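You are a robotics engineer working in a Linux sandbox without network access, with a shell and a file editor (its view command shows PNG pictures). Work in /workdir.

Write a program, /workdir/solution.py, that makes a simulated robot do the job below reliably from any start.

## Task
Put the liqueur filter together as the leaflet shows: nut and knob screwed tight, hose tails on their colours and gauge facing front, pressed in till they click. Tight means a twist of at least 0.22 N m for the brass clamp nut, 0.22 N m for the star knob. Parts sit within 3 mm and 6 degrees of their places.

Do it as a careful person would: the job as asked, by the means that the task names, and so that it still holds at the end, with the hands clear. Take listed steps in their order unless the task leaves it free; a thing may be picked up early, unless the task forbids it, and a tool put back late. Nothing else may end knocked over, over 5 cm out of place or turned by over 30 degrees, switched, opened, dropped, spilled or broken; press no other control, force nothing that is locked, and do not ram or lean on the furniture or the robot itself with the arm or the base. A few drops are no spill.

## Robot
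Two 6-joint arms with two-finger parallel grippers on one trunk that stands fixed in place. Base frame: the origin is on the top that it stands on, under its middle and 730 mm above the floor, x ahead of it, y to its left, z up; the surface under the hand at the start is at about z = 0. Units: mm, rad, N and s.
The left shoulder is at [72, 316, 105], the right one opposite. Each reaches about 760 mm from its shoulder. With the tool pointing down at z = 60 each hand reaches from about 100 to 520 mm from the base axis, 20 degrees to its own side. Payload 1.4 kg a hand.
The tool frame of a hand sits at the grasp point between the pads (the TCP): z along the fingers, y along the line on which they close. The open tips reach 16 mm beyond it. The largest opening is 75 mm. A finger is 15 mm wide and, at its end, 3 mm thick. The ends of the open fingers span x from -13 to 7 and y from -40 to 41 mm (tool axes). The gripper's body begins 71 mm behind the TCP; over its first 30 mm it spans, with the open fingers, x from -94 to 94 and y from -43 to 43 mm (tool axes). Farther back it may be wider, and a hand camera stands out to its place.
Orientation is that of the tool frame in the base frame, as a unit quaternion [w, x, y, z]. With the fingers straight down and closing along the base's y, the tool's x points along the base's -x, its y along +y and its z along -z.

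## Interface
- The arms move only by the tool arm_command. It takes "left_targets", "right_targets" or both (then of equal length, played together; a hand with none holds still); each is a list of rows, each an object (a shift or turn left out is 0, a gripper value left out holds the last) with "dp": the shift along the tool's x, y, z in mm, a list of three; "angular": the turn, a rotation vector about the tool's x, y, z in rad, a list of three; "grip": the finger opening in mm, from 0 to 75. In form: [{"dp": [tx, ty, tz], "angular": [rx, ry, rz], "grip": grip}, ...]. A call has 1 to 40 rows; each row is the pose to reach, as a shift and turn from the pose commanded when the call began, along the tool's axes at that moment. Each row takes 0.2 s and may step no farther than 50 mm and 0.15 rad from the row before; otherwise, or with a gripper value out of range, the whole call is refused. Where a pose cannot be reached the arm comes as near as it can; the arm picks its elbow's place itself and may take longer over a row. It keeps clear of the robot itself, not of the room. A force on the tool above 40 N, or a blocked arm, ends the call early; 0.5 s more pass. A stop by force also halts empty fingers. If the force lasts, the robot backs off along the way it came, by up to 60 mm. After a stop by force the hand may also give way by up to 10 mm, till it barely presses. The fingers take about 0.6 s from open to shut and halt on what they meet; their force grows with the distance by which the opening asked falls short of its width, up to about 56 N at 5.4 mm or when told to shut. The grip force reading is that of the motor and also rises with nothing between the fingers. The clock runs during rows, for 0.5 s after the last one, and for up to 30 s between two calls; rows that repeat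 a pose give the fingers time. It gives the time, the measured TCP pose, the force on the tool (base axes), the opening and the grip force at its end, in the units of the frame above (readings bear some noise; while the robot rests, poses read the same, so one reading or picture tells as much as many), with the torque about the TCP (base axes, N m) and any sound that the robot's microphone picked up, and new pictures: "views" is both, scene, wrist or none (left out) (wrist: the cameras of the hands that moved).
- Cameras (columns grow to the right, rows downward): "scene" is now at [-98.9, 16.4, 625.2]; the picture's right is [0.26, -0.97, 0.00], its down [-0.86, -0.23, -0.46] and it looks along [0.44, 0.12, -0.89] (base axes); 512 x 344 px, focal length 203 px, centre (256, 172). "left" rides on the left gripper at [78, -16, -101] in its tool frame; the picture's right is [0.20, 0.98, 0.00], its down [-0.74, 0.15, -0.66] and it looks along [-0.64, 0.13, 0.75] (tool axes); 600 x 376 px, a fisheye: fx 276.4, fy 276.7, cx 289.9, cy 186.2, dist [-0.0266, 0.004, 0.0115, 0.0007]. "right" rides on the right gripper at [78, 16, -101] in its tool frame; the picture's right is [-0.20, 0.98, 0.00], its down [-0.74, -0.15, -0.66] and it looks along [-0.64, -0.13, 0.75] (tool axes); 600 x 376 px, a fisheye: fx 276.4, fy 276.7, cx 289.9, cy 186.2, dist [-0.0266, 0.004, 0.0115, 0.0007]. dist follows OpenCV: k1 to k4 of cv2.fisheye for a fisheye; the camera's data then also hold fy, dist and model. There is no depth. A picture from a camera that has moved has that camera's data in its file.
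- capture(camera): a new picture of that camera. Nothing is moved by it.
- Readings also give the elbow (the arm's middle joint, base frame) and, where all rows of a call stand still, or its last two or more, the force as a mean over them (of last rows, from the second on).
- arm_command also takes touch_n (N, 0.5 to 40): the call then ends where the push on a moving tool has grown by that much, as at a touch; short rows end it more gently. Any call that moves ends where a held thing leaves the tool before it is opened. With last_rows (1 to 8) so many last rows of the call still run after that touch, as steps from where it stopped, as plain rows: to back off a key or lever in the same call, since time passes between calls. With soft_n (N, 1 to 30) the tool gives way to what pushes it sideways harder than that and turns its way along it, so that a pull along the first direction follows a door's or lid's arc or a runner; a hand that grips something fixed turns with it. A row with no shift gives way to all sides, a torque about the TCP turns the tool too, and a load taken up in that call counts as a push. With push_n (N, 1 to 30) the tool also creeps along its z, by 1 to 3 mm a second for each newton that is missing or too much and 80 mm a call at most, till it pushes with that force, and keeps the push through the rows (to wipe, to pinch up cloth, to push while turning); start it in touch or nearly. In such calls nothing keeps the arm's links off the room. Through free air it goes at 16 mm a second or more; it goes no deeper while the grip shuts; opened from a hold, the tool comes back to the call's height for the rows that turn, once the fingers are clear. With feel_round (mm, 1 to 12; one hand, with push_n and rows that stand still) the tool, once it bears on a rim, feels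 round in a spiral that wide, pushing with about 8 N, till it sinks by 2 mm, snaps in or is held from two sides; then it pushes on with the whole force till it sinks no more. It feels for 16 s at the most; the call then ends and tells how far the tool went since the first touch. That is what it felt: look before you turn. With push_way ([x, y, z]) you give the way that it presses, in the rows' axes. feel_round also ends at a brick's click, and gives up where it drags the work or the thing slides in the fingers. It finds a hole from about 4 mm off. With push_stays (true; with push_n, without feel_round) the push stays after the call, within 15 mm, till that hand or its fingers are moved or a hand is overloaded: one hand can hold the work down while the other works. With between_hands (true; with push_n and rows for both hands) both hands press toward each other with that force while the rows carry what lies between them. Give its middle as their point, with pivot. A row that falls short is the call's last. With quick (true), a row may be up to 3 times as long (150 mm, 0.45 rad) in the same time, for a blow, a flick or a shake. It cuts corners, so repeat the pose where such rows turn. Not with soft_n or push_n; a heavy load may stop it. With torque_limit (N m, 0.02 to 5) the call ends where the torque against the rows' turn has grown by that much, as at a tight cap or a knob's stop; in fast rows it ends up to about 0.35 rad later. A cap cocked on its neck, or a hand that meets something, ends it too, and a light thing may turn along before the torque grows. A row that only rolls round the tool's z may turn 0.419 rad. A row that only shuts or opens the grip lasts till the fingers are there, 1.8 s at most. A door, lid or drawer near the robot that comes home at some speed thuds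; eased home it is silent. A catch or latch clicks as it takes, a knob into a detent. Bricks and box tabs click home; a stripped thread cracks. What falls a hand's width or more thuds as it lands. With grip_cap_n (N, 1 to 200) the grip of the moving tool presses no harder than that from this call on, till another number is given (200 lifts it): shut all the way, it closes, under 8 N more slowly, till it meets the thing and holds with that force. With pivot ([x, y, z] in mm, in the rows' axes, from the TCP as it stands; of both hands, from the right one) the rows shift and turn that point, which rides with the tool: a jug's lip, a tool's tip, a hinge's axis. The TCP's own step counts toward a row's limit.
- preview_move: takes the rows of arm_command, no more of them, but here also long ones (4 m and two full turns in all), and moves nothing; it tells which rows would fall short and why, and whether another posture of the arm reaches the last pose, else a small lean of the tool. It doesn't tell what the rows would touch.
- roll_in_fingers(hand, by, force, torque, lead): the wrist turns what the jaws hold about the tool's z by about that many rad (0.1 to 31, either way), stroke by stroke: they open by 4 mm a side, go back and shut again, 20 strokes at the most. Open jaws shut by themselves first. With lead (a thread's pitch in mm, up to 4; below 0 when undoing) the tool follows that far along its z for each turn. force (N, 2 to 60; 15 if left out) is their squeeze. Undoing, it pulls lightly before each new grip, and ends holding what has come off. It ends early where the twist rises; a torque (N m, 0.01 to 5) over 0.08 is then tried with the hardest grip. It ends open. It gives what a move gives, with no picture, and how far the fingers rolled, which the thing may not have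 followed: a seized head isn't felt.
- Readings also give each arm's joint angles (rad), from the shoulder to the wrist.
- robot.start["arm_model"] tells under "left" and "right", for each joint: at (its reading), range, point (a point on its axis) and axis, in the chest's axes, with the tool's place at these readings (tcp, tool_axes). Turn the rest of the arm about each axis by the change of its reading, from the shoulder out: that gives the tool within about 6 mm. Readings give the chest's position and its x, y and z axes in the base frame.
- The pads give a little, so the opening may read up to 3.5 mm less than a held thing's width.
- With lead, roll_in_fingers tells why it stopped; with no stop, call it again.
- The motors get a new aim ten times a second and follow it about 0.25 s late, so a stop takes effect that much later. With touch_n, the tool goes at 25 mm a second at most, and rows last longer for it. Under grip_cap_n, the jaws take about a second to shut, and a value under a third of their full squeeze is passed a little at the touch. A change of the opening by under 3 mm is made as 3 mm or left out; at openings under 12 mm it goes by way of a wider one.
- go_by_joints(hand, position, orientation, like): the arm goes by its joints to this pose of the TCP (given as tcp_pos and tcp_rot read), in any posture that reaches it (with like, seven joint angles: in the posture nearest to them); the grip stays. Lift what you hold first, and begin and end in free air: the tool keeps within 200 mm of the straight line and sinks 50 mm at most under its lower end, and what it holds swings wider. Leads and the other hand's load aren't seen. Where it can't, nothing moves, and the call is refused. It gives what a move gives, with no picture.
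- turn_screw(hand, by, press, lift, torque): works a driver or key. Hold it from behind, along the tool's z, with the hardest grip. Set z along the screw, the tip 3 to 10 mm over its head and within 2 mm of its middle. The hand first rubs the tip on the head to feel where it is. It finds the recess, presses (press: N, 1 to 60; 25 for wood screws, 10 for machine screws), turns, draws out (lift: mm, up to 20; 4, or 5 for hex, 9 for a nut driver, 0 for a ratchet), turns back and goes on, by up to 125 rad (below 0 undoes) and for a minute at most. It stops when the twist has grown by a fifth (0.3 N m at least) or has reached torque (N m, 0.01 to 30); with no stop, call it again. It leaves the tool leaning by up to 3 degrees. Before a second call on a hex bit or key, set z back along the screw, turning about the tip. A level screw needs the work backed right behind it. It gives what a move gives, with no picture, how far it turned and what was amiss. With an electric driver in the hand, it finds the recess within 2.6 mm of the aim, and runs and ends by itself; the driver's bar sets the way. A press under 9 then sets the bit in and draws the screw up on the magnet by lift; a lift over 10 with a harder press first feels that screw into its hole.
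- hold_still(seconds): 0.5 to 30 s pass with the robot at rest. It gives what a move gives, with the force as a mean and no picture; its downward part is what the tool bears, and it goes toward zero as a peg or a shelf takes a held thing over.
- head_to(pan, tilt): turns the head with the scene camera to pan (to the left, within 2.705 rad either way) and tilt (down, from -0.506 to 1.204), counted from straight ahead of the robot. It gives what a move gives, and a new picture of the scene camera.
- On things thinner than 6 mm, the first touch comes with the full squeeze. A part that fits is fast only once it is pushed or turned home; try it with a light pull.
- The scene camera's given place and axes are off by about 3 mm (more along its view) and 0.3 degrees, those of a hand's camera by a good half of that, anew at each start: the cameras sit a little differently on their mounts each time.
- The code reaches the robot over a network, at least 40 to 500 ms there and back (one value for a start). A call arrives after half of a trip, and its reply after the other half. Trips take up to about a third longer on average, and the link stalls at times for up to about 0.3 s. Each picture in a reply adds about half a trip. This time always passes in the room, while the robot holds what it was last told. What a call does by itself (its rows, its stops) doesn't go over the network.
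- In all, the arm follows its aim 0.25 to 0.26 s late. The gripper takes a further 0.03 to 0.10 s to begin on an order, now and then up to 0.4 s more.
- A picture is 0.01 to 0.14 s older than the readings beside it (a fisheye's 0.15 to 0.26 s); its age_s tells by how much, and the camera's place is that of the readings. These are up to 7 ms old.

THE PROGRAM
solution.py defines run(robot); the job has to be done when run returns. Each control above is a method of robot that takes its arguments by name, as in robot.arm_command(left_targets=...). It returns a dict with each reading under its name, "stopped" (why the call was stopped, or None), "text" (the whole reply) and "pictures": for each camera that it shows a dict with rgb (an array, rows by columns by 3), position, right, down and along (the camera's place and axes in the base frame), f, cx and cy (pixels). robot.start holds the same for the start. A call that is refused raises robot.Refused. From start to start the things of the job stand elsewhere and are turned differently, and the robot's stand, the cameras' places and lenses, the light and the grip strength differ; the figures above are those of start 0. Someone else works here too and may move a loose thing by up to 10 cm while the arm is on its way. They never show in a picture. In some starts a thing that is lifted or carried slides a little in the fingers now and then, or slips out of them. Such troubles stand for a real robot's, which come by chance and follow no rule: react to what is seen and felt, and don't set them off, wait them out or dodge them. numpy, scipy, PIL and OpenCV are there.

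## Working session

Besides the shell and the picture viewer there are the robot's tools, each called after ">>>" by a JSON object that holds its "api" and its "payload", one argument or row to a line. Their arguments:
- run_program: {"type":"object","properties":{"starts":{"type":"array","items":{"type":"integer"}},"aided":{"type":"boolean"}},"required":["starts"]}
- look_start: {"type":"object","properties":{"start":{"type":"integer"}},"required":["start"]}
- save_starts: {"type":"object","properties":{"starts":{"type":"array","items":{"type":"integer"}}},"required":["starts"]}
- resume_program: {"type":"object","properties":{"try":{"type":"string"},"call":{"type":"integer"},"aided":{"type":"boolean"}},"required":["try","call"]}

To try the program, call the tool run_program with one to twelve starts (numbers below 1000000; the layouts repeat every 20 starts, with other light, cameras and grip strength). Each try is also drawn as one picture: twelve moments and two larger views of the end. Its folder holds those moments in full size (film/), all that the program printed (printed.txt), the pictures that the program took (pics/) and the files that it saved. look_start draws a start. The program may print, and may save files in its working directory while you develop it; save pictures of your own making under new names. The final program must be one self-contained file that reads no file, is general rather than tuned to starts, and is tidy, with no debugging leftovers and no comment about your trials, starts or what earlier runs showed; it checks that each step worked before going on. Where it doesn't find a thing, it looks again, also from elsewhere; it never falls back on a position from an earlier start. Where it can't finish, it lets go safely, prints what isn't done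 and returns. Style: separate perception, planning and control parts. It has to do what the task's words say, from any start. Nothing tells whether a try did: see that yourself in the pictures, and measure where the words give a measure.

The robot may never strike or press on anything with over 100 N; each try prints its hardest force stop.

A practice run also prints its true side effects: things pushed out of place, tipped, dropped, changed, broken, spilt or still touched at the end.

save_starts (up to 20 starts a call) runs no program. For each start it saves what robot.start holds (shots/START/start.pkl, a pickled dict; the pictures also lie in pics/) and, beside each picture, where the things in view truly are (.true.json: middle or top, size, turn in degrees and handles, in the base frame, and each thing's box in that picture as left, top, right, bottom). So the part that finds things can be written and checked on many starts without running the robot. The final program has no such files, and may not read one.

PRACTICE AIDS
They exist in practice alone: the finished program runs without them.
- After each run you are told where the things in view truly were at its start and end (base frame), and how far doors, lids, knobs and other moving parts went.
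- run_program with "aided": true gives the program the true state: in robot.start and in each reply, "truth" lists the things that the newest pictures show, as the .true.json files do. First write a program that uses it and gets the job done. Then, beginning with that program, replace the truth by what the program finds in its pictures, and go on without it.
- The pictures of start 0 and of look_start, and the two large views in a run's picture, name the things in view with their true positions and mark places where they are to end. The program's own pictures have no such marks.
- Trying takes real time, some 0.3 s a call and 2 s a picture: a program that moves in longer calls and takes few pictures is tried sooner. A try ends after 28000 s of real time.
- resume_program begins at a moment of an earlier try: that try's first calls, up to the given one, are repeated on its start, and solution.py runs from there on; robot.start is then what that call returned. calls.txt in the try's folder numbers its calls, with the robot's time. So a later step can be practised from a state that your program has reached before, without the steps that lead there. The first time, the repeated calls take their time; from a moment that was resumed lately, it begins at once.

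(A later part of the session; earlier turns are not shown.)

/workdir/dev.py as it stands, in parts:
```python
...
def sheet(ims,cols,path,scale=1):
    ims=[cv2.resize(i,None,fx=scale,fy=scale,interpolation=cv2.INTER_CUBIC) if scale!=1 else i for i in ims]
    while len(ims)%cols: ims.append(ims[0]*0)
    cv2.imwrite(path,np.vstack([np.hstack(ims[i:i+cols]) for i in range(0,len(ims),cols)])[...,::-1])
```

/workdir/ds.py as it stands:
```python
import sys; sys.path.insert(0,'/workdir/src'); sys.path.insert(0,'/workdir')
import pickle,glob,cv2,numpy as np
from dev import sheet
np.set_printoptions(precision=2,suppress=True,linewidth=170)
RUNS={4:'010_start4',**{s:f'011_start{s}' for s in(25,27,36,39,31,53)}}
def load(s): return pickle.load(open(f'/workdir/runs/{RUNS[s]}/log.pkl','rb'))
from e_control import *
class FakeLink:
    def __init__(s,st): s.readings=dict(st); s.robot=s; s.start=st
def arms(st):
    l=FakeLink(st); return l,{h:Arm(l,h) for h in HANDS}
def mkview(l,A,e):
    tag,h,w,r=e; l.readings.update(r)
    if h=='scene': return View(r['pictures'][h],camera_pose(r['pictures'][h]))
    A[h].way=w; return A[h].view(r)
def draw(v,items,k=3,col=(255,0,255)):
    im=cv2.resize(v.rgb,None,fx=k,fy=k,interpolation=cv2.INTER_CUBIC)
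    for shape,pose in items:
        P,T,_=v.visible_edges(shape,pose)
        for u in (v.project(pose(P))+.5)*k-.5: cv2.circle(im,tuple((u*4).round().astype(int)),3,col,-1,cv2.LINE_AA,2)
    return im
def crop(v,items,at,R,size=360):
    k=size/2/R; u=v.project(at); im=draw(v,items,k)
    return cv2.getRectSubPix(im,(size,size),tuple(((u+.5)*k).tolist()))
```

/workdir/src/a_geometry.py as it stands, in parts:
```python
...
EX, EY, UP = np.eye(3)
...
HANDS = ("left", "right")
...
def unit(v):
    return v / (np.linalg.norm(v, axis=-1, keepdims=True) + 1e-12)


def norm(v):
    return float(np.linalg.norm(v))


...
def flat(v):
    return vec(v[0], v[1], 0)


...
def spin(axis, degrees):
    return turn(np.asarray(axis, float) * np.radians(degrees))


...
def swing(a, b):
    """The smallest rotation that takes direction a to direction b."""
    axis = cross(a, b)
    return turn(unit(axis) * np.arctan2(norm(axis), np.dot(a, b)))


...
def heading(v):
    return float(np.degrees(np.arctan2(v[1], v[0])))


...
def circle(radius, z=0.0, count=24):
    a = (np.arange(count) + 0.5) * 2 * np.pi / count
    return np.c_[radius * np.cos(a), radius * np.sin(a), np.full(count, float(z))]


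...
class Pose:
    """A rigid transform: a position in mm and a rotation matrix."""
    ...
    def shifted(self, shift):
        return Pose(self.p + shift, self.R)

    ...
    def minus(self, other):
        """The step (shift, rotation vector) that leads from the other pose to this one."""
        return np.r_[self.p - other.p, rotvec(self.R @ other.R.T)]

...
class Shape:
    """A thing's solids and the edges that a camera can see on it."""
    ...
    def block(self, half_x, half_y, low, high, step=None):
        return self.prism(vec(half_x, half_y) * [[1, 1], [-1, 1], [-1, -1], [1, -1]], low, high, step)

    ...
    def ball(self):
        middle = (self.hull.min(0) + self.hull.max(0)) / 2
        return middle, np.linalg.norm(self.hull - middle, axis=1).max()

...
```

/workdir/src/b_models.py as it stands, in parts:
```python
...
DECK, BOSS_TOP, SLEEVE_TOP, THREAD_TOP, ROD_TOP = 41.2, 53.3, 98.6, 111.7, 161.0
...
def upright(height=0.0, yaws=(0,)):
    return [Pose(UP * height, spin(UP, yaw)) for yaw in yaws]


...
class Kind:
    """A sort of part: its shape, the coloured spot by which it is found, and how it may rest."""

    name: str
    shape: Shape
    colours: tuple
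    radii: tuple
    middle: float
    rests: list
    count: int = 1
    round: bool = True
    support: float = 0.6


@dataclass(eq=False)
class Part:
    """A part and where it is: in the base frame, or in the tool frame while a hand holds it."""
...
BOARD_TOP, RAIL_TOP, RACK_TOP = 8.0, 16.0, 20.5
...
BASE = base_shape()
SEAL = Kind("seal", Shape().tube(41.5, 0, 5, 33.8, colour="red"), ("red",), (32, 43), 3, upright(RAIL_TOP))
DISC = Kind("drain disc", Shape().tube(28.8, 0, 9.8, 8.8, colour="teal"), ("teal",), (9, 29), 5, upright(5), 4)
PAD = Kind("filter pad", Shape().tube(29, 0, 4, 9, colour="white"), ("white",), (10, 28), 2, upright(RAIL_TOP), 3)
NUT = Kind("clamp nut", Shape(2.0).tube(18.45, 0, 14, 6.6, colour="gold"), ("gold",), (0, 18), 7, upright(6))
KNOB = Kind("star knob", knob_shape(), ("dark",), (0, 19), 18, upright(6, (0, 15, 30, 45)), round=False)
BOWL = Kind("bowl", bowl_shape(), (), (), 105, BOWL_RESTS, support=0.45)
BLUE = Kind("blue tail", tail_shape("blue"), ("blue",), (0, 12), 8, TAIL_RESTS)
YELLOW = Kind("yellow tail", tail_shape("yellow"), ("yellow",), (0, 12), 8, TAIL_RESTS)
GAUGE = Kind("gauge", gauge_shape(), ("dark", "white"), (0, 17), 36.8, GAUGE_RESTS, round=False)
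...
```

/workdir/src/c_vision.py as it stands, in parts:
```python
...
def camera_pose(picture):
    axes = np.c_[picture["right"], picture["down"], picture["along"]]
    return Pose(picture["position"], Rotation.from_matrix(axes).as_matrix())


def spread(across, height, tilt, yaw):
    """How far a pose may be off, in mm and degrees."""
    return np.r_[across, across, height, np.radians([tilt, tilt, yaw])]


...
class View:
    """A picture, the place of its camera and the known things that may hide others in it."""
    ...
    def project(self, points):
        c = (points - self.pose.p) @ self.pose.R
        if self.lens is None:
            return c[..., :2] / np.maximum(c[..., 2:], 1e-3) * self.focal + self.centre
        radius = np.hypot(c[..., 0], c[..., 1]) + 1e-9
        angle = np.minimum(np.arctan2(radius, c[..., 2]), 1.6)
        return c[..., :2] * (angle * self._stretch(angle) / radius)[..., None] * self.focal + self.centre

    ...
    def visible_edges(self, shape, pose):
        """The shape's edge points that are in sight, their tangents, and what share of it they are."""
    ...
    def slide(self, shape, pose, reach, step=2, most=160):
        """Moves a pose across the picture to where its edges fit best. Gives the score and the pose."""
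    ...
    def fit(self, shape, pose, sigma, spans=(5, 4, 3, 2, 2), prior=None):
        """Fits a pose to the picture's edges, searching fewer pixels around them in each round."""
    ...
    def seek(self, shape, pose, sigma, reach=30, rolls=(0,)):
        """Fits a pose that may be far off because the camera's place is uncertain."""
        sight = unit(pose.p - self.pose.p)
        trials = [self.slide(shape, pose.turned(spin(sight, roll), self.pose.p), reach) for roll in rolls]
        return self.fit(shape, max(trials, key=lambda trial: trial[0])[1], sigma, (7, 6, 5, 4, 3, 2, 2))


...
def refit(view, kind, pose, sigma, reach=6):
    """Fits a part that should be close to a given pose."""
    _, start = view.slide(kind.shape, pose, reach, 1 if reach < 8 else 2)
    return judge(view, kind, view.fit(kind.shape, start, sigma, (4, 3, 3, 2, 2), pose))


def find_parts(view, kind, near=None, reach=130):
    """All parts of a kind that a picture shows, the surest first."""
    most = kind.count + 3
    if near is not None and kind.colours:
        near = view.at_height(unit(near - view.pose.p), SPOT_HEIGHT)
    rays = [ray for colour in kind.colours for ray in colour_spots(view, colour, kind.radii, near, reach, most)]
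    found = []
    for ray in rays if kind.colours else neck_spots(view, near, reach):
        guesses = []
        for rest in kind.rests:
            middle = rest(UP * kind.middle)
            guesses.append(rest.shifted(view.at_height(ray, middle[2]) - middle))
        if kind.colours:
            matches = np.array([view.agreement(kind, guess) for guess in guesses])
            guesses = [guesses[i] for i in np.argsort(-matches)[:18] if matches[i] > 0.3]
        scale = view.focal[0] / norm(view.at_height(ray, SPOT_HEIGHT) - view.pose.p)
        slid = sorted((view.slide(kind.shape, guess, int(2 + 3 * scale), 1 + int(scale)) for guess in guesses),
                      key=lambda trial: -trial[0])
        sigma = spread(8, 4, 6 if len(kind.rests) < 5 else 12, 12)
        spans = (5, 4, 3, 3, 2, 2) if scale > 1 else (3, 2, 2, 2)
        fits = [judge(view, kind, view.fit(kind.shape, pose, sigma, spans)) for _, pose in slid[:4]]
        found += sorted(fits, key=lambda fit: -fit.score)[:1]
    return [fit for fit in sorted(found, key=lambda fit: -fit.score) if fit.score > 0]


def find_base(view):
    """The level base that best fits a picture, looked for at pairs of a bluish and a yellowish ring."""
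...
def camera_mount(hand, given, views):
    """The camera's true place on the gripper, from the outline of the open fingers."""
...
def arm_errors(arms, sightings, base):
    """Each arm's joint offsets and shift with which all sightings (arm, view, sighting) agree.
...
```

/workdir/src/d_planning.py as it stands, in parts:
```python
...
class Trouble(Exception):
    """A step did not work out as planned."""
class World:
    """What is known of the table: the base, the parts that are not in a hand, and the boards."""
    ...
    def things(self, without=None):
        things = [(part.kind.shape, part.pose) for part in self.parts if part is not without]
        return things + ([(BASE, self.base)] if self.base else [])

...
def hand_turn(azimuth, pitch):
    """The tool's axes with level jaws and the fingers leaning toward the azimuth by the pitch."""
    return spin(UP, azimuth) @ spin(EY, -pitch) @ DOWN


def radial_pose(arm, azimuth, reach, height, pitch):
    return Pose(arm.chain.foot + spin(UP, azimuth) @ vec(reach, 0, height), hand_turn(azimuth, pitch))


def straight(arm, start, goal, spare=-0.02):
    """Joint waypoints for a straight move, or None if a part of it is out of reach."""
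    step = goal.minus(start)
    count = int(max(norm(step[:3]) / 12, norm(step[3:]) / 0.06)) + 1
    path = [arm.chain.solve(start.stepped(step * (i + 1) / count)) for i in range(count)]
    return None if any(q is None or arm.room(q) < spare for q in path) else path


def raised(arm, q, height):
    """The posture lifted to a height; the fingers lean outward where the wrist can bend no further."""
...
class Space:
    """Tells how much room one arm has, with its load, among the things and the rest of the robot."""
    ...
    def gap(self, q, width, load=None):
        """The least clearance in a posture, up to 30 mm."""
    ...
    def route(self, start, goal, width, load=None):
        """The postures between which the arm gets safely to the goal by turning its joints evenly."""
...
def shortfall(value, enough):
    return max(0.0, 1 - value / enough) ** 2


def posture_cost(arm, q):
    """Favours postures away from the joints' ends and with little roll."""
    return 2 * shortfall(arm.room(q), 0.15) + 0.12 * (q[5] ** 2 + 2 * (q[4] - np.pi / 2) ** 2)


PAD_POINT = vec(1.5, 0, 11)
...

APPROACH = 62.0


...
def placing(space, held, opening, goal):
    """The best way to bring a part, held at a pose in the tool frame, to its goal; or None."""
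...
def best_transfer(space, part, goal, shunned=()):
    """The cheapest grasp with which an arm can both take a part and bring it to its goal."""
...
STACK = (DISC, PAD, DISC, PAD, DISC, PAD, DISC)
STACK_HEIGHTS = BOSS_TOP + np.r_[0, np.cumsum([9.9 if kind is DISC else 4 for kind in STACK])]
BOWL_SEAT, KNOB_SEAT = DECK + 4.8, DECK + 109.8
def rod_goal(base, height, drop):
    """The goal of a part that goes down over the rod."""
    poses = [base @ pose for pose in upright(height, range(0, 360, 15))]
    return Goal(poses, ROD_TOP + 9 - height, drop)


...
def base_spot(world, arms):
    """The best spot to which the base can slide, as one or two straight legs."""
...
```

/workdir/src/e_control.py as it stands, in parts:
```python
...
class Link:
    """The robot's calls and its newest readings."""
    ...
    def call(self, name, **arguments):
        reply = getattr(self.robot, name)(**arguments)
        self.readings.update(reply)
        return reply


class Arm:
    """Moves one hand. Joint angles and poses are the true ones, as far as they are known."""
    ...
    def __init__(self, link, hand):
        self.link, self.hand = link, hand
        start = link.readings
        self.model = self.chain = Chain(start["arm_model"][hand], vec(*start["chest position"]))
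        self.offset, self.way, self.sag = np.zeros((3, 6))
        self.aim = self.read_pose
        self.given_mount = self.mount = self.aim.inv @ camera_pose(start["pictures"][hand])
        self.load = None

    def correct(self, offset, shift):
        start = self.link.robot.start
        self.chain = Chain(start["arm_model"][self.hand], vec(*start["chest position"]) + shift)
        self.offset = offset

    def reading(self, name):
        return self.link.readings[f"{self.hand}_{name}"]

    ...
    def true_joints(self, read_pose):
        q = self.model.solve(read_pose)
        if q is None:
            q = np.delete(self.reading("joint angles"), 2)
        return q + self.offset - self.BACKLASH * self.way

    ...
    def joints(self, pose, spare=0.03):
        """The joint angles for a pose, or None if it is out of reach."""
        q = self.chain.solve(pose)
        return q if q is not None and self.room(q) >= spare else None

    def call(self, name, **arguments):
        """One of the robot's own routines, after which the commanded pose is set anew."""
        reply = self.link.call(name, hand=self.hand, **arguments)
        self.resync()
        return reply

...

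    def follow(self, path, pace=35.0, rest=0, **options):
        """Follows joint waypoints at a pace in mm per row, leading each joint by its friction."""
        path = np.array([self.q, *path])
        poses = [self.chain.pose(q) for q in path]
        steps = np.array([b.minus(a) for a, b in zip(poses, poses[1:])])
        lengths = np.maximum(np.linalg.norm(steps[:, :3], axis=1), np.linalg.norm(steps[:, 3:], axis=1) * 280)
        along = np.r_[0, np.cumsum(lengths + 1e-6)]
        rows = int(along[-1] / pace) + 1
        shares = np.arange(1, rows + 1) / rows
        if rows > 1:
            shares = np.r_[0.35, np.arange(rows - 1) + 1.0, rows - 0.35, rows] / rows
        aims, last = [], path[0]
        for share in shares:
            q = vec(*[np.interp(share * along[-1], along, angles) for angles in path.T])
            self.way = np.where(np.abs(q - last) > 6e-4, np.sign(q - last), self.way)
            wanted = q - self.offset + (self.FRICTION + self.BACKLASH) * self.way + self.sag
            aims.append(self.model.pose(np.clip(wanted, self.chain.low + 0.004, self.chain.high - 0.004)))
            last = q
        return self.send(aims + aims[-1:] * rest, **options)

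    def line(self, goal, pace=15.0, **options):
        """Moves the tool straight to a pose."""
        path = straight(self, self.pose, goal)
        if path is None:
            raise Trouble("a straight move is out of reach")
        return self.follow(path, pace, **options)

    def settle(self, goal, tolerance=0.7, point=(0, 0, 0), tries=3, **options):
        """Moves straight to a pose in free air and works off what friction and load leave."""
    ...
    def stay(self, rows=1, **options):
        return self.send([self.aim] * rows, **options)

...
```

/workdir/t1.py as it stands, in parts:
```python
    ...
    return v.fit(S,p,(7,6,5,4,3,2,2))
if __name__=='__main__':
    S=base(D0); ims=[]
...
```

```bash
cd /workdir; cat > src/f_job.py <<'E'
from e_control import *
# ======================================================================================
# The job
# ======================================================================================


class Job:
    def __init__(self, robot):
        self.link, self.world = Link(robot), World()
        self.arms = [Arm(self.link, hand) for hand in HANDS]
        self.arms[0].other, self.arms[1].other = self.arms[::-1]

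    # ---------------------------------------------------------------- moving and looking

    def travel(self, arm, goal, grip=None, **options):
        """Takes the arm to a posture by a free way."""
        space = Space(self.world, arm)
        width = max(arm.width, grip or 0)
        stops = space.route(arm.q, goal, width, arm.load)
        tight = [space.gap(q, width, arm.load) < 27 for q in stops]
        path = []
        for i in range(1, len(stops)):
            path += list(np.linspace(stops[i - 1], stops[i], 13)[1:])
            if i == len(stops) - 1 or tight[i] or tight[i - 1] or tight[i + 1]:
                short = len(path) == 12 and norm(arm.chain.pose(stops[i]).p - arm.pose.p) < 90
                reply = arm.follow(path, 20 if short else 35, grip=grip, **(options if i == len(stops) - 1 else {}))
                if reply["short"]:
                    note("short", reply["stopped"], [k for k in reply if "reach" in k])
                    raise Trouble("the arm was stopped on its way")
                path = []
        return reply

    def park(self, arm):
        side = 1 if arm.hand == "left" else -1
        space = Space(self.world, arm)
        for azimuth in (45, 25, 0):
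            q = arm.joints(radial_pose(arm, side * azimuth, 230, 205, 19))
            if space.gap(q, 75, arm.load) > 25:
                break
        if np.abs(q - arm.q).max() > 0.05:
            self.travel(arm, q)

    def look(self, arm, reply=None, without=None):
        """A hand camera's view, in which the base and what is mounted on it hide other things."""
        view = arm.view(reply)
        view.blockers += [(p.kind.shape, p.pose) for p in self.world.parts if p.mounted and p is not without]
        return view

    def survey(self, pan, tilt=1.05):
        picture = self.link.call("head_to", pan=pan, tilt=tilt)["pictures"]["scene"]
        return View(picture, camera_pose(picture))

    # ---------------------------------------------------------------- getting ready

    def raise_arms(self):
        for arm in self.arms:
            goal = arm.joints(radial_pose(arm, 45 if arm.hand == "left" else 0, 230, 205, 19))
            high = raised(arm, arm.q, 200)
            arm.follow([*np.linspace(arm.q, high, 5)[1:], *np.linspace(high, goal, 12)[1:]], grip=75)

    def locate_base(self):
        for pan in (0, 0.3, -0.3):
            seen = find_base(self.survey(pan))
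            if seen:
                self.world.base = Pose(flat(seen.pose.p), spin(UP, seen.pose.yaw))
                return
        raise Trouble("the filter's base is nowhere to be seen")

    def calibrate(self):
        """Finds each hand camera's place and each arm's joint errors from views of the base."""
        sightings, base = [], self.world.base
        for arm in self.arms:
            azimuth, reach = heading(base.p - arm.chain.foot), norm(base.p - arm.chain.foot)
            views, bare = [], [View(self.link.robot.start["pictures"][arm.hand], Pose())]
            for aside, back, height, pitch, roll in ((0, 90, 215, 22, 0), (14, 130, 210, 19, -30), (-10, 40, 225, 29, 25)):
                pose = radial_pose(arm, azimuth + aside, min(reach - back, 470 - back), height, pitch)
                q = arm.joints(Pose(pose.p, pose.R @ spin(UP, -roll)))
                if q is not None:
                    views.append(self.travel(arm, q, rest=1, views="wrist"))
                    bare.append(arm.view(views[-1]))
                    views[-1] = (views[-1], arm.way)
            arm.mount = camera_mount(arm.hand, arm.given_mount, bare)
            for reply, arm.way in views:
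                view = arm.view(reply)
                seen = view.seek(BASE, base, spread(30, 30, 8, 8), 30, range(-8, 9, 2))
                note("cal", arm.hand, round(seen.support, 2), round(seen.share, 2))
                if seen.support > 0.55 and seen.share > 0.5:
                    sightings.append((arm, view, seen))
            self.park(arm)
        errors, self.world.base = arm_errors(self.arms, sightings, base)
        for arm, error in zip(self.arms, errors):
            note("errors", np.degrees(error[0]), error[1])
            arm.correct(*error)

    def see_base(self, view, sigma=spread(3, 2, 0.4, 1.5), reach=6):
        """The base's pose as a hand camera has it, or None."""
        base = self.world.base
        _, start = view.slide(BASE, base, reach, 1 if reach < 8 else 2)
        seen = view.fit(BASE, start, sigma, (5, 4, 3, 2, 2) if reach < 8 else (8, 6, 5, 4, 3, 2, 2), base)
        note("base", round(seen.support, 2), round(seen.share, 2), seen.pose.minus(base) * DEG)
        return seen.pose if seen.support > 0.5 and seen.share > 0.15 else None

    def move_base(self, pose):
        """Takes note that the base, and all that is mounted on it, stands at a pose."""
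        pose = Pose(flat(pose.p), spin(UP, pose.yaw))
        for part in self.world.parts:
            if part.mounted:
                part.pose = pose @ self.world.base.inv @ part.pose
        self.world.base = pose

    def bring_base(self):
        """Slides the base by its sleeve to where the hands can work on it from above."""
        world = self.world
        legs = base_spot(world, self.arms)
        note("spot", world.base.p, legs)
        if not legs or norm(legs[-1] - world.base.p) < 15:
            return
        options = []
        for arm in self.arms:
            space = Space(world, arm)
            for azimuth in range(-90, 91, 10):
                R = hand_turn(azimuth, 46)
                tools = [Pose(p + UP * 80 - R @ PAD_POINT, R) for p in (world.base.p, *legs)]
                postures = [arm.joints(tool, 0.1) for tool in (tools[0].shifted(-R[:, 2] * 75), *tools)]
                if all(q is not None for q in postures):
                    cost = max(posture_cost(arm, q) for q in postures)
                    cost += shortfall(norm(legs[-1] - arm.chain.foot) - 200, 150)
                    if min(space.gap(q, 50) for q in postures[:2]) > 3:
                        options.append((cost, arm, R, postures[0]))
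        _, arm, R, ready = min(options, key=lambda option: option[0])
        seen = self.see_base(self.look(arm, self.travel(arm, ready, 50, rest=1, views="wrist")))
        self.move_base(seen or world.base)
        hold = Pose(world.base.p + UP * 80 - R @ PAD_POINT, R)
        arm.settle(hold)
        arm.squeeze(40)
        note("sleeve", arm.width)
        start = arm.pose
        for leg in legs:
            arm.haul(hold.shifted(leg - world.base.p))
        self.move_base(world.base.shifted(arm.pose.p - start.p))
        arm.release(50)
        reply = arm.line(arm.pose.shifted(-R[:, 2] * 75), rest=1, views="wrist")
        self.move_base(self.see_base(self.look(arm, reply), spread(8, 2, 0.4, 10), 14) or world.base)
        note("dragged", world.base.p, world.base.yaw)
        self.park(arm)

    # ---------------------------------------------------------------- taking and placing

    def see_part(self, view, part):
        """Looks for a loose part where it should be; tells whether it is there and updates its pose."""
        seen = refit(view, part.kind, part.pose, spread(5, 3, 5, 8), 10)
        note("see", part.kind.name, round(seen.score, 2), round(seen.support, 2), round(seen.share, 2), seen.pose.minus(part.pose) * DEG)
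        if seen.score:
            part.pose = at_rest(view, part, seen.pose)
        return seen.score > 0

    def see_load(self, arm, view):
        """Measures how the held part sits in the hand."""
        load = arm.load
        seen = view.fit(load.kind.shape, view.slide(load.kind.shape, view.tool @ load.pose, 6, 1)[1],
                        spread(3, 3, 4, 4), (5, 4, 3, 2, 2), view.tool @ load.pose)
        pose = view.tool.inv @ seen.pose
        note("load", round(seen.support, 2), round(seen.share, 2), pose.minus(load.pose) * DEG)
        keep(view, [(load.kind.shape, seen.pose)])
        if seen.support > 0.45:
            load.pose = like(load, pose)
        return seen.support > 0.45

    def take(self, arm, part, grasp):
        def target():
            return part.pose @ grasp.tool

        ready = target().shifted(-target().axis * APPROACH)
        reply = self.travel(arm, arm.joints(ready, 0), grasp.opening, rest=1, views="wrist")
        if not self.see_part(self.look(arm, reply), part):
            raise Trouble(f"the {part.kind.name} is not where it was")
        arm.settle(target().shifted(-target().axis * 25), 1.5, tries=2)
        arm.settle(target(), 0.8, pace=10)
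        held = arm.pose.inv @ part.pose
        note("at", arm.pose.minus(target()) * DEG)
        arm.squeeze(part.kind.squeeze)
        note("width", arm.width, arm.reading("grip_force"))
        if not -5 < arm.width - grasp.width < 4:
            raise Trouble(f"the fingers missed the {part.kind.name}")
        self.world.parts.remove(part)
        part.pose, arm.load = centred(held, grasp), part
        reply = arm.line(arm.pose.shifted(UP * 25), 10, rest=1, views="wrist")
        self.see_load(arm, self.look(arm, reply))

    def bring(self, arm, goal, opening):
        """Carries the held part to the start of its way down, and aims it there by sight."""
        way = placing(Space(self.world, arm), arm.load.pose, opening, goal)
        if way is None:
            raise Trouble(f"the {arm.load.kind.name} cannot be placed as it is held")
        above = way.seat.shifted(UP * goal.entry)
        note("placing", way.release, round(way.cost, 2))
        view = self.look(arm, self.travel(arm, arm.joints(above @ arm.load.pose.inv, 0), rest=1, views="wrist"))
        self.see_load(arm, view)
        view.blockers.append((arm.load.kind.shape, view.tool @ arm.load.pose))
        seen = self.see_base(view) or self.world.base
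        seat = seen @ self.world.base.inv @ way.seat
        self.move_base(seen)
        return seat, way.release

    def thread_on(self, part, height, drop):
        """Takes a part and lets it down over the rod."""
        goal = rod_goal(self.world.base, height, drop)
        cost, grasp, arm = min(((*best_transfer(Space(self.world, arm), part, goal), arm) for arm in self.arms),
                               key=lambda option: option[0])
        if grasp is None:
            raise Trouble(f"the {part.kind.name} is out of reach")
        note("plan", part.kind.name, arm.hand, round(cost, 2), grasp.family)
        self.park(arm.other)
        self.take(arm, part, grasp)
        opening = min(grasp.width + 10, 75)
        seat, release = self.bring(arm, goal, opening)
        point = part.pose.p
        for z in (goal.entry, goal.entry - 22, *([SLEEVE_TOP + 3 - height] if SLEEVE_TOP + 3 - height > release + 3 else []), release):
            target = seat.shifted(UP * z) @ part.pose.inv
            arm.settle(target, 0.6, point, 2, pace=10)
            note("down", round(z), arm.pose(point) - target(point), arm.reading("ft_force"))
        keep(self.look(arm), [(part.kind.shape, arm.pose @ part.pose)])
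        arm.release(opening)
        part.pose, part.mounted, arm.load = self.world.base @ Pose(UP * height), True, None
        self.world.parts.append(part)
        view = self.look(arm, arm.line(arm.pose.shifted(-arm.pose.axis * 40 * (height < 140) + (height >= 140) * -unit(flat(arm.pose.axis)) * 40), rest=1, views="wrist"), part)
        seen = refit(view, part.kind, part.pose, spread(2, 6, 5, 8), 8)
        note("placed", round(seen.support, 2), round(seen.share, 2), seen.pose.minus(part.pose) * DEG)
        keep(view, [(part.kind.shape, part.pose)])
        return arm
E
cat >> src/e_control.py <<'E'

    def squeeze(self, force):
        return self.stay(grip=0, grip_cap_n=force)

    def release(self, opening, **options):
        return self.stay(grip=opening, **options)

    def haul(self, goal):
        """Draws a gripped thing over the table, leading it by as much as the soft joints give."""
        lead = np.zeros(3)
        for _ in range(8):
            rest = flat(goal.p - self.pose.p)
            if norm(rest) < 4:
                break
            lead = lead + rest if norm(rest) < 45 else unit(rest) * 18
            lead *= min(1, 60 / norm(lead))
            path = straight(self, self.chain.pose(self.true_joints(self.aim)), goal.shifted(lead))
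            if path is None or self.follow(path, 12, start=path[0], rest=1)["short"]:
                break
        self.follow([self.q], rest=1)
E
python3 - <<'E'
s=open('/workdir/src/e_control.py').read()
s=s.replace("def follow(self, path, pace=35.0, rest=0, **options):","def follow(self, path, pace=35.0, rest=0, start=None, **options):").replace("np.array([self.q, *path])","np.array([self.q if start is None else start, *path])")
s=s.replace("self.load = None","self.load = self.other = None")
open('/workdir/src/e_control.py','w').write(s)
s=open('/workdir/src/b_models.py').read()
s=s.replace("    support: float = 0.6\n","    support: float = 0.6\n    squeeze: float = 30.0\n",1)
s=s.replace('''upright(RAIL_TOP))''','''upright(RAIL_TOP),
            squeeze=10)''').replace('''upright(RAIL_TOP), 3)''','''upright(RAIL_TOP), 3,
           squeeze=6)''')
open('/workdir/src/b_models.py','w').write(s)
s=open('/workdir/src/c_vision.py').read()
s=s.replace('''def find_parts(''','''def like(part, pose):
    """The pose, for a round part without the turn about its axis that nobody can see."""
    return Pose(pose.p, swing(part.pose.axis, pose.axis) @ part.pose.R) if part.kind.round else pose


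def at_rest(view, part, pose):
    """Sharpens a fitted pose by what is known of the levels on which parts stand."""
    level = min((0, BOARD_TOP, RAIL_TOP, RACK_TOP), key=lambda z: abs(z - pose.p[2]))
    if pose.tilt < 5 and abs(level - pose.p[2]) < 3.5:
        standing = Pose(flat(pose.p) + UP * level, spin(UP, pose.yaw))
        pose = Pose(view.fit(part.kind.shape, pose, spread(5, 0.8, 0.5, 8), (2, 2), standing).pose.p, standing.R)
    return like(part, pose)


def find_parts(''')
open('/workdir/src/c_vision.py','w').write(s)
s=open('/workdir/src/d_planning.py').read()
s=s.replace('''APPROACH = 62.0
''','''def centred(held, grasp):
    """A part's pose in the tool frame once the closing pads have centred and squared it."""
    meant = grasp.tool.inv
    return Pose(held.p * [1, 0, 1] + meant.p * EY, meant.R)


APPROACH = 62.0
''')
open('/workdir/src/d_planning.py','w').write(s)
E
cat > devrun.py <<'E'
"""Development wrapper: notes, kept pictures, truth-based stand-ins."""
import sys,builtins,pickle,time,traceback; sys.path.insert(0,"/workdir/src"); sys.path.insert(0,"/workdir")
import numpy as np,cv2
np.set_printoptions(precision=1,suppress=True,linewidth=200)
LOG=[]; KEPT=[]; CLOCK=[None]
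def note(*a):
    t=CLOCK[0].readings['t'] if CLOCK[0] else 0
    LOG.append('%5.0f '%t+' '.join(str(np.array(x)) if isinstance(x,(list,np.ndarray)) and len(x) and not isinstance(x[0],str) else str(x) for x in a))
def keep(v,items=(),tag=''):
    KEPT.append((len(LOG),tag,v.picture,(v.pose.p,v.pose.R),[v.project(p(v.visible_edges(s,p)[0])) for s,p in items]))
    LOG.append('      [pic %d]'%(len(KEPT)-1))
builtins.note=note; builtins.keep=keep; builtins.DEG=np.array([1,1,1,57.3,57.3,57.3])
from f_job import *
NAMES={'bowl seal':SEAL,'drain disc':DISC,'filter pad':PAD,'brass clamp nut':NUT,'star knob':KNOB,'filter bowl':BOWL,'blue hose tail':BLUE,'yellow hose tail':YELLOW,'pressure gauge':GAUGE}
def truth_world(job,T):
    w=job.world; w.parts=[]; w.boards=[]
    for x in T:
        k=NAMES.get(x['name']); c=np.array(x['centre'])
        if k:
            R=spin(UP,x['yaw'])@spin(EY,x['tilt'] if x['tilt']>45 else 0); w.parts.append(Part(k,Pose(c-R@k.shape.ball[0],R)))
        elif x['name'].endswith(' board'):
            P=Pose(flat(c),spin(UP,x['yaw'])); w.boards.append((Shape().block(x['size'][0]/2,x['size'][1]/2,0,8,8),P))
            if x['name']=='bowl board':
                w.wall=P((130,0,0))[1]-130; w.rack=(Shape().block(90,15,8,20.5),P@Pose((0,-85,0)))
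def gather(job):
    T=[]
    for pan in(0.55,-0.5,0):
        for x in job.link.call('head_to',pan=pan,tilt=1.05).get('truth',[]):
            if not any(y['name']==x['name'] and norm(np.array(y['centre'])-x['centre'])<3 for y in T): T.append(x)
    return T
def guarded(body):
    def run(robot):
        job=Job(robot); CLOCK[0]=job.link; t0=time.process_time()
        try: body(job)
        except Exception: note(traceback.format_exc()); print(traceback.format_exc()[-500:])
        open('log.txt','w').write('\n'.join(LOG)+'\n'); pickle.dump(KEPT,open('kept.pkl','wb')); print('cpu %.0f'%(time.process_time()-t0))
    return run
E
cat > show.py <<'E'
"""show.py RUN pics [cols size crop]: sheet of kept pictures with overlays"""
import sys,glob,pickle,cv2,numpy as np
from dev import sheet
def show(specs,cols=4,size=400,R=None,marks=True):
    ims=[]
    for spec in specs.split('+'):
        run,idx=spec.split(':'); d=sorted(glob.glob(f'/workdir/runs/{run.replace("s","_start")}'))[-1]; K=pickle.load(open(d+'/kept.pkl','rb'))
        for i in (range(len(K)) if idx=='all' else [j for a in idx.split(',') for j in (range(int(a.split('-')[0]),min(len(K),int(a.split('-')[-1])+1)))]):
            _,tag,P,_,U=K[i]; rgb=P['rgb']; A=np.vstack(U) if U and sum(map(len,U)) else None
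            c=(A.min(0)+A.max(0))/2 if A is not None else np.array([290,200.]); r=R or (max(50,(A.max(0)-A.min(0)).max()*.8) if A is not None else 190)
            k=size/2/r; M=np.array([[k,0,size/2-k*c[0]],[0,k,size/2-k*c[1]]]); im=cv2.warpAffine(rgb,M,(size,size),flags=cv2.INTER_CUBIC)
            if A is not None and marks:
                for u in A[::2]*k+M[:,2]: cv2.circle(im,tuple((u*4).round().astype(int)),3,(255,0,255),-1,cv2.LINE_AA,2)
            cv2.putText(im,f'{run}:{i} {tag}',(3,14),0,.45,(255,255,0),1,cv2.LINE_AA); ims.append(im)
    sheet(ims,min(cols,len(ims)),'/workdir/v/a.png')
if __name__=='__main__':
    a=sys.argv[1:]; show(a[0],*[int(x) for x in a[1:]])
E
cat > solution.py <<'E'
import sys; sys.path.insert(0,"/workdir")
from devrun import *
@guarded
def run(job):
    job.raise_arms(); truth_world(job,gather(job)); job.locate_base(); job.calibrate(); job.bring_base()
    def one(k): return min((p for p in job.world.parts if p.kind is k and not p.mounted),key=lambda p:p.pose.p[0])
    job.thread_on(one(SEAL),DECK,32)
    for k,h in zip(STACK,STACK_HEIGHTS): job.thread_on(one(k),h,max(SLEEVE_TOP+2-h,4))
    job.thread_on(one(NUT),STACK_HEIGHTS[-1],8)
E
cat > t16.py <<'E'
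from devrun import *
import ds
for s in (4,27,36,39,53):
    st,T,log=ds.load(s)
    class R: start=st
    job=Job(R); truth_world(job,T); b=T[0]; job.world.base=Pose(flat(b['centre']),spin(UP,b['yaw'])); t0=time.time()
    for a,az in zip(job.arms,(45,0)):
        P=radial_pose(a,az,230,205,19); x,y,z,w=Rotation.from_matrix(P.R).as_quat(); job.link.readings.update({a.hand+'_tcp_pos':P.p,a.hand+'_tcp_rot':[w,x,y,z]})
    legs=base_spot(job.world,job.arms); print(s,job.world.base.p,b['yaw'],legs,'%.1fs'%(time.time()-t0),[round(norm(legs[-1]-a.chain.foot)) for a in job.arms]); job.move_base(Pose(legs[-1],job.world.base.R))
    for k,h,d in((SEAL,DECK,32),(DISC,BOSS_TOP,47),(PAD,63,37),(NUT,105,8),(BOWL,BOWL_SEAT,10),(KNOB,KNOB_SEAT,10)):
        for p in [p for p in job.world.parts if p.kind is k]:
            t0=time.time(); g=rod_goal(job.world.base,h,d)
            c,gr,a=min(((*best_transfer(Space(job.world,a),p,g),a) for a in job.arms),key=lambda o:o[0])
            w=gr and placing(Space(job.world,a,p),gr.tool.inv,gr.width+10,g)
            print('  ',k.name,p.pose.p,a.hand,'%.2f'%c,gr and (gr.family,round(w.release)),'%.1fs'%(time.time()-t0))
E
python3 t16.py
```

```text
4 [358.   9.   0.] -172.0 [array([208.,  59.,   0.])] 0.1s [283, 388]
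   seal [ 383.  -218.    16.5] left 1.63 ((42, -90), 16) 1.9s
   drain disc [409.  407.    8.1] left 0.77 ((35, 8.5), 9) 0.7s
   drain disc [402.  292.    8.1] left 0.77 ((35, 8.5), 9) 0.8s
   drain disc [404.  202.    8.1] left 0.77 ((35, 8.5), 9) 0.8s
   drain disc [224.  403.    8.1] left 0.66 ((-20, 8.5), 0) 0.7s
   filter pad [325. 381.  16.] left 0.77 ((-20, 3), 0) 1.5s
   filter pad [327. 291.  16.] left 0.80 ((35, 3), 8) 1.5s
   filter pad [329. 201.  16.] right 0.68 ((35, 3), 4) 2.2s
   clamp nut [252. 289.   8.] left 0.16 ((10, 9), 0) 0.7s
   bowl [ 370.  -423.     6.5] right 3.29 ((35, 95), 0) 0.4s
   star knob [246. 168.   9.] left 0.12 ((20, 11), 0) 1.4s
27 [354. -78.   0.] -91.0 [array([234., -78.,   0.])] 0.1s [416, 282]
   seal [ 385.  -334.    16.5] right 1.60 ((35, 90), 24) 1.3s
   drain disc [404.  320.    8.1] left 0.77 ((35, 8.5), 9) 0.6s
   drain disc [401.  189.    8.1] left 0.77 ((35, 8.5), 9) 0.8s
   drain disc [401.   99.    8.1] left 0.77 ((35, 8.5), 9) 1.1s
   drain disc [ 83.  155.    0.1] right 0.78 ((35, 8.5), 9) 1.0s
   filter pad [326. 279.  16.] left 0.83 ((28, 3), 12) 1.4s
   filter pad [326. 189.  16.] right 0.62 ((35, 3), 4) 1.8s
   filter pad [326.  99.  16.] right 0.74 ((35, 3), 4) 2.4s
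   clamp nut [256. 161.   8.] right 0.12 ((20, 9), 0) 1.0s
   bowl [ 462.  -463.     7.5] right 2.92 ((28, 95), 0) 0.3s
   star knob [251.  99.   9.] left 0.11 ((20, 11), 0) 1.3s
36 [ 342. -195.    0.] 45.0 [array([ 312., -175.,    0.])] 0.1s [538, 281]
   seal [ 361.  -425.    16.5] right 1.62 ((28, 90), 28) 1.5s
   drain disc [346.  286.    0.1] left 0.78 ((35, 8.5), 9) 0.6s
   drain disc [411.  104.    8.1] right 0.77 ((35, 8.5), 9) 0.8s
   drain disc [411.   14.    8.1] right 0.77 ((35, 8.5), 9) 1.1s
   drain disc [120.   64.    0.1] right 0.79 ((35, 8.5), 9) 1.1s
   filter pad [337. 194.  16.] right 0.62 ((35, 3), 4) 1.4s
   filter pad [336. 104.  16.] right 0.62 ((35, 3), 4) 1.9s
   filter pad [336.  14.  16.] right 0.62 ((35, 3), 4) 2.3s
   clamp nut [261. 104.   8.] right 0.11 ((20, 9), 0) 1.0s
   bowl [ 406.  -599.     7.5] right 2.96 ((28, 95), 0) 0.3s
   star knob [261.  14.   9.] right 0.11 ((20, 11), 0) 1.1s
39 [301. 168.   0.] 1.0 [array([241.,  88.,   0.])] 0.1s [279, 428]
   seal [333.  -68.   16.5] left 1.67 ((35, 90), 24) 2.3s
   drain disc [352.  539.    8.1] left 0.78 ((35, 8.5), 9) 0.7s
   drain disc [355.  449.    8.1] left 0.77 ((35, 8.5), 9) 0.8s
   drain disc [383.  336.    8.1] left 0.77 ((35, 8.5), 9) 0.7s
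   drain disc [ 28.  513.    0.1] left 0.65 ((-20, 8.5), 0) 0.6s
   filter pad [277. 536.  16.] left 0.63 ((35, 3), 4) 1.3s
   filter pad [281. 446.  16.] left 0.65 ((35, 3), 4) 1.5s
   filter pad [284. 356.  16.] left 0.67 ((35, 3), 4) 1.4s
   clamp nut [206. 443.   8.] left 0.13 ((10, 9), 0) 0.6s
   bowl [ 414.  -269.     5.5] right 3.23 ((35, 95), 0) 0.4s
   star knob [209. 353.   9.] left 0.23 ((10, 11), 0) 0.7s
53 [ 394. -189.    0.] 95.0 [array([ 274., -159.,    0.])] 0.1s [506, 256]
   seal [ 356.  -413.    16.5] right 1.64 ((28, 90), 28) 1.7s
   drain disc [434.  204.    8.1] left 0.77 ((35, 8.5), 9) 0.7s
   drain disc [415.  111.    8.1] left 0.77 ((35, 8.5), 9) 0.8s
   drain disc [414.   21.    8.1] left 0.77 ((35, 8.5), 9) 0.9s
   drain disc [110.  131.    0.1] right 0.78 ((35, 8.5), 9) 1.0s
   filter pad [341. 202.  16.] right 0.78 ((35, 3), 8) 1.2s
   filter pad [340. 112.  16.] right 0.78 ((35, 3), 8) 1.9s
   filter pad [339.  22.  16.] left 0.78 ((35, 3), 8) 2.6s
   clamp nut [265. 112.   8.] right 0.11 ((20, 9), 0) 0.9s
   bowl [ 329.  -588.     7.5] right 2.93 ((35, 95), 0) 0.4s
   star knob [264.  22.   9.] right 0.11 ((20, 11), 0) 1.3s
```

>>> {"api": "run_program", "payload": {
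  "starts": [9],
  "aided": true
}}

```text
start 9: the program ran to its end; ended at 163 s after 68 calls; force stops 0; side effects: none; picture: runs/012_start9/film.png
truly, at the start (base frame, mm): filter base middle [351.0, -2.0, 81.0], turned -88.0 degrees; drain disc middle [412.0, 420.0, 13.0], turned -80.0 degrees; filter pad middle [313.0, 381.0, 18.0], turned 90.0 degrees; drain disc middle [406.0, 334.0, 13.0], turned 68.0 degrees; filter pad middle [313.0, 291.0, 18.0], turned 90.0 degrees; drain disc middle [389.0, 201.0, 13.0], turned 90.0 degrees; filter pad middle [314.0, 201.0, 18.0], turned 90.0 degrees; drain disc middle [112.0, 418.0, 5.0], turned -10.0 degrees; bowl seal middle [383.0, -219.0, 19.0], turned 90.0 degrees; filter bowl middle [454.0, -325.0, 60.0], turned 15.0 degrees; brass clamp nut middle [223.0, 269.0, 15.0], turned 76.0 degrees; star knob middle [239.0, 201.0, 21.0], turned 90.0 degrees; blue hose tail middle [268.0, -211.0, 33.0], turned -90.0 degrees; yellow hose tail middle [239.0, -297.0, 20.0], turned 92.0 degrees; pressure gauge middle [268.0, -351.0, 44.0], turned -90.0 degrees; bowl board middle [353.0, -281.0, 10.0], turned -90.0 degrees
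truly, at the end (base frame, mm): filter base middle [252.0, 10.0, 81.0], turned -49.0 degrees; drain disc middle [412.0, 420.0, 13.0], turned -80.0 degrees; filter pad middle [313.0, 381.0, 18.0], turned 90.0 degrees; drain disc middle [406.0, 334.0, 13.0], turned 68.0 degrees; filter pad middle [313.0, 291.0, 18.0], turned 90.0 degrees; drain disc middle [179.0, -15.0, 24.0], turned 15.0 degrees; filter pad middle [314.0, 201.0, 18.0], turned 90.0 degrees; drain disc middle [112.0, 418.0, 5.0], turned -10.0 degrees; bowl seal middle [176.0, -11.0, 27.0], turned 81.0 degrees; filter bowl middle [453.0, -325.0, 60.0], turned 15.0 degrees; brass clamp nut middle [223.0, 269.0, 15.0], turned 76.0 degrees; star knob middle [239.0, 201.0, 21.0], turned 90.0 degrees; blue hose tail middle [267.0, -212.0, 33.0], turned -90.0 degrees; yellow hose tail middle [235.0, -298.0, 20.0], turned -177.0 degrees; pressure gauge middle [267.0, -352.0, 44.0], turned -90.0 degrees; disc board middle [313.0, 291.0, 11.0], turned -90.0 degrees
^
  File "solution.py", line 8, in run
    for k,h in zip(STACK,STACK_HEIGHTS): job.thread_on(one(k),h,max(SLEEVE_TOP+2-h,4))
                                         ~~~~~~~~~~~~~^^^^^^^^^^^^^^^^^^^^^^^^^^^^^^^^
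  File "/workdir/src/f_job.py", line 214, in thread_on
    self.take(arm, part, grasp)
    ~~~~~~~~~^^^^^^^^^^^^^^^^^^
  File "/workdir/src/f_job.py", line 176, in take
    raise Trouble(f"the {part.kind.name} is not where it was")
d_planning.Trouble: the filter pad is not where it was

cpu 9
```

```bash
cd /workdir; cat runs/012_start9/log.txt | cut -c1-170 | head -70
```

```text
   27 cal left 0.79 0.89
   27 cal left 0.77 0.93
   27 cal left 0.79 0.92
   41 cal right 0.72 0.96
   41 cal right 0.77 0.99
   41 cal right 0.66 0.73
   45 errors [-0.1 -0.2 -0.2 -2.6  0.9 -0.4] [-10.6  -1.8   1.7]
   45 errors [ 0.1 -0.2  0.   3.2  0.1 -2.2] [13.   1.4 -2.5]
   45 spot [353.1  -3.1   0. ] [[163.1 -23.1   0. ]]
   51 base 0.76 0.78 [-0.1 -1.  -0.3  0.   0.2 -0.2]
   58 sleeve 15.9
   69 base 0.14 0.84 [14.   0.5  6.8 -1.  -0.6  4. ]
   69 dragged [170.8 -16.8   0. ] -88.0051305132201
   74 plan seal left 1.63 (42, -90)
   82 see seal 0.95 0.93 1.0 [ 2.9 -2.6  3.2 -0.5  0.2 -0.1]
   89 at [ 2.  -0.7 -0.7 -0.2 -0.4 -0. ]
   92 width 6.2 43.5
   94 load 0.84 0.84 [ 2.8 -0.3  1.7  1.2  1.  -1. ]
      [pic 0]
   94 placing 16.0 0.64
  100 load 0.88 0.84 [-0.3  0.2  0.3 -0.2  0.   0.2]
      [pic 1]
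  100 base 0.16 0.38 [ 1.4  0.7 -1.1 -0.2  0.3  2.1]
  102 down 129 [-0.8  1.3 -1.8] [-1.3  2.1 -1.5]
  105 down 107 [ 1.   0.5 -2.9] [ 0.2  1.8 -2. ]
  108 down 60 [-1.8  0.2 -1.2] [ 0.3 -1.2  0.8]
  111 down 16 [-0.3  0.1  0.4] [ 0.6 -0.2  2.2]
      [pic 2]
  115 placed 0.26 1.0 [ 2.1 -0.5  4.6  1.4 -1.5  0. ]
      [pic 3]
  115 plan drain disc left 0.77 (35, 8.5)
  121 see drain disc 0.92 0.94 1.0 [ 2.1 -0.3  1.   0.  -0.2 -0. ]
  126 at [ 0.  -0.5  0.1 -0.  -0.3 -0.2]
  127 width 54.5 26.7
  129 load 0.87 0.86 [ 0.8  0.2 -0.9 -0.4  0.1  0.3]
      [pic 4]
  129 placing 12.899999999999999 0.52
  137 load 0.73 0.85 [ 0.1 -0.3 -0.3  0.4  0.3 -0.3]
      [pic 5]
  137 base 0.11 0.42 [-0.9 -1.3 -1.8  0.1  0.2  0.1]
  140 down 117 [-0.2  1.  -0.7] [ 0.4  1.9 -2.4]
  142 down 95 [-0.4 -0.8 -0.6] [-0.1 -1.   0.1]
  146 down 48 [ 0.2  1.3 -2.9] [ 1.4  0.8 -0.6]
  149 down 13 [ 1.7  0.4 -1. ] [ 0.6 -2.7  0.4]
      [pic 6]
  153 placed 0.18 1.0 [-0.7 -0.6  5.7  2.6 -0.6  0. ]
      [pic 7]
  153 plan filter pad left 0.62 (35, 3)
  163 see filter pad 0.0 0.87 1.0 [ 0.7  0.9  2.4  0.5 -0.  -0. ]
  163 Traceback (most recent call last):
  File "/workdir/devrun.py", line 34, in run
    try: body(job)
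         ~~~~^^^^^
  File "solution.py", line 8, in run
    for k,h in zip(STACK,STACK_HEIGHTS): job.thread_on(one(k),h,max(SLEEVE_TOP+2-h,4))
                                         ~~~~~~~~~~~~~^^^^^^^^^^^^^^^^^^^^^^^^^^^^^^^^
  File "/workdir/src/f_job.py", line 214, in thread_on
    self.take(arm, part, grasp)
    ~~~~~~~~~^^^^^^^^^^^^^^^^^^
  File "/workdir/src/f_job.py", line 176, in take
    raise Trouble(f"the {part.kind.name} is not where it was")
d_planning.Trouble: the filter pad is not where it was
```

View /workdir/runs/012_start9/film.png

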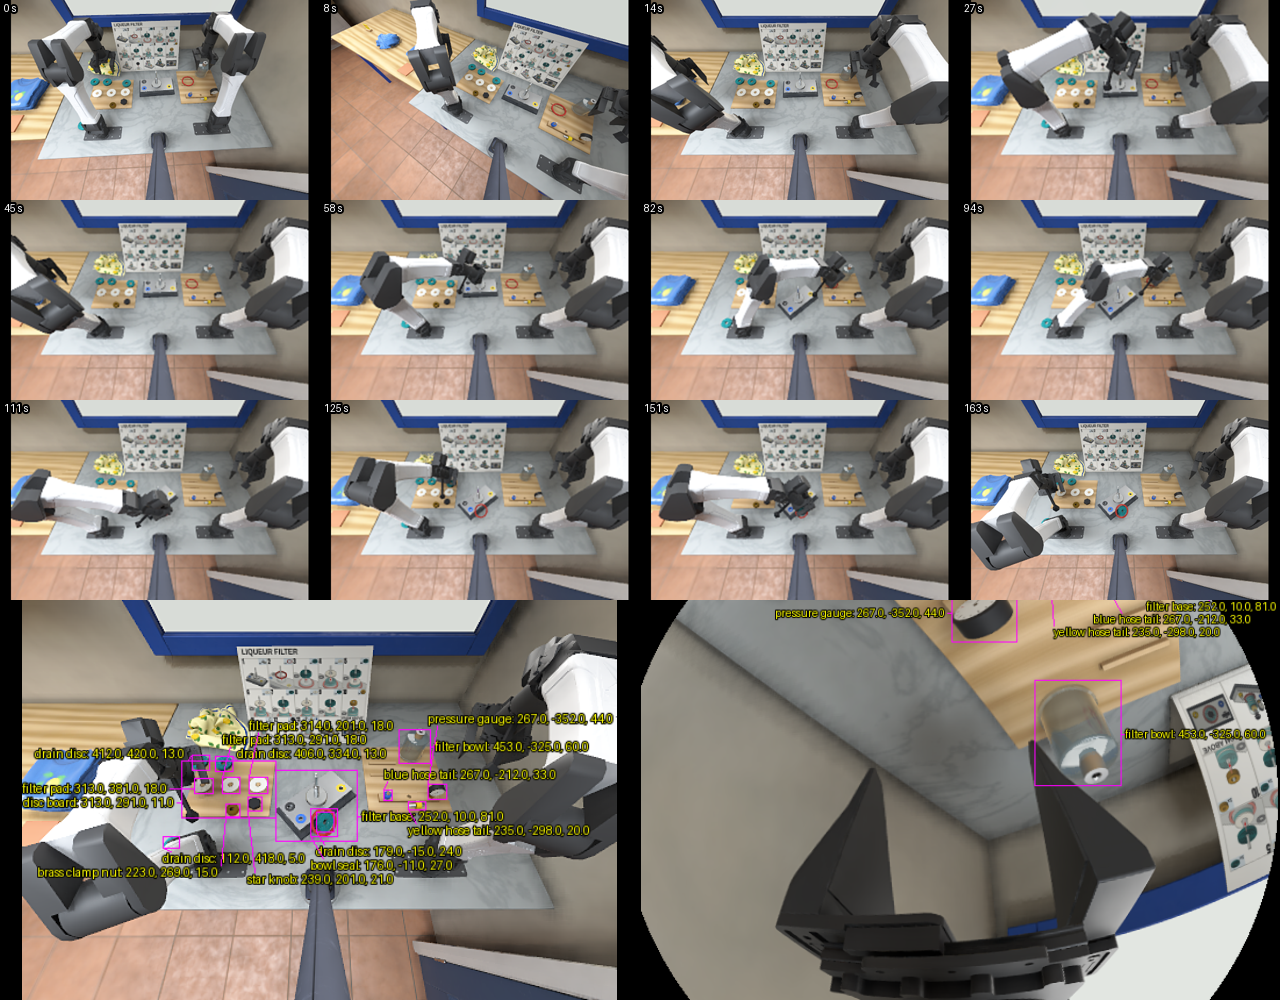

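```bash
cd /workdir; sed -n 22,36p runs/012_start9/calls.txt | cut -c1-260; ls runs/012_start9/pics | head -40; ls runs/012_start9/film
```

```text
22 64.9 s arm_command
23 66.4 s arm_command
24 68.9 s arm_command
25 73.8 s arm_command
26 81.5 s arm_command
27 83.7 s arm_command
28 84.8 s arm_command
29 86.7 s arm_command
30 87.8 s arm_command
31 88.9 s arm_command
32 91.6 s arm_command
33 93.7 s arm_command
34 97.3 s arm_command
35 99.5 s arm_command
36 100.8 s arm_command
000_left.json
000_left.png
000_right.json
000_right.png
000_scene.json
000_scene.png
004_scene.json
004_scene.png
005_scene.json
005_scene.png
006_scene.json
006_scene.png
007_scene.json
007_scene.png
008_left.json
008_left.png
010_left.json
010_left.png
011_left.json
011_left.png
015_right.json
015_right.png
016_right.json
016_right.png
018_right.json
018_right.png
021_left.json
021_left.png
033_left.json
033_left.png
036_left.json
036_left.png
045_left.json
045_left.png
048_left.json
048_left.png
059_left.json
059_left.png
061_left.json
061_left.png
00_0s.png
01_8s.png
02_14s.png
03_27s.png
04_45s.png
05_58s.png
06_82s.png
07_94s.png
08_111s.png
09_125s.png
10_151s.png
11_163s.png
```

```bash
cd /workdir; python3 - <<'E'
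s=open('devrun.py').read()
s=s.replace("def guarded(body):",'''TRACE=[]; _call=Link.call
def traced(self,name,**k):
    r=_call(self,name,**k); h=k.get('hand') or ('left' if 'left_targets' in k else 'right' if 'right_targets' in k else None)
    if h:
        odd={a:b for a,b in r.items() if not a.startswith(('left','right','chest','head')) and a not in('t','text','pictures','truth','stopped')}
        TRACE.append('%d %.1f %s %s n%d %s -> p%s w%.1f g%.0f F%s T%s %s %s'%(len(TRACE),r['t'],name[:4],h[0],len(k.get(h+'_targets',[])),{a:b for a,b in k.items() if 'targets' not in a and a not in('hand','like','position','orientation','views')} or '',np.array(r[h+'_tcp_pos']),r[h+'_grip_width'],r[h+'_grip_force'],np.array(r[h+'_ft_force']),r[h+'_wrist_torque'],r['stopped'] or '',odd or ''))
    else: TRACE.append('%d %s'%(len(TRACE),name))
    return r
Link.call=traced
def guarded(body):''').replace("open('log.txt','w')","open('trace.txt','w').write('\\n'.join(TRACE)+'\\n'); open('log.txt','w')")
open('devrun.py','w').write(s)
E
cat > solution.py <<'E'
import sys; sys.path.insert(0,"/workdir")
from devrun import *
_f=Arm.follow
def f(self,*a,**k):
    r=_f(self,*a,**k)
    if 'start' in k: keep(self.view())
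    return r
Arm.follow=f
@guarded
def run(job):
    job.raise_arms(); truth_world(job,gather(job)); job.locate_base(); job.calibrate(); job.bring_base()
E
```

```text
(no output)
```

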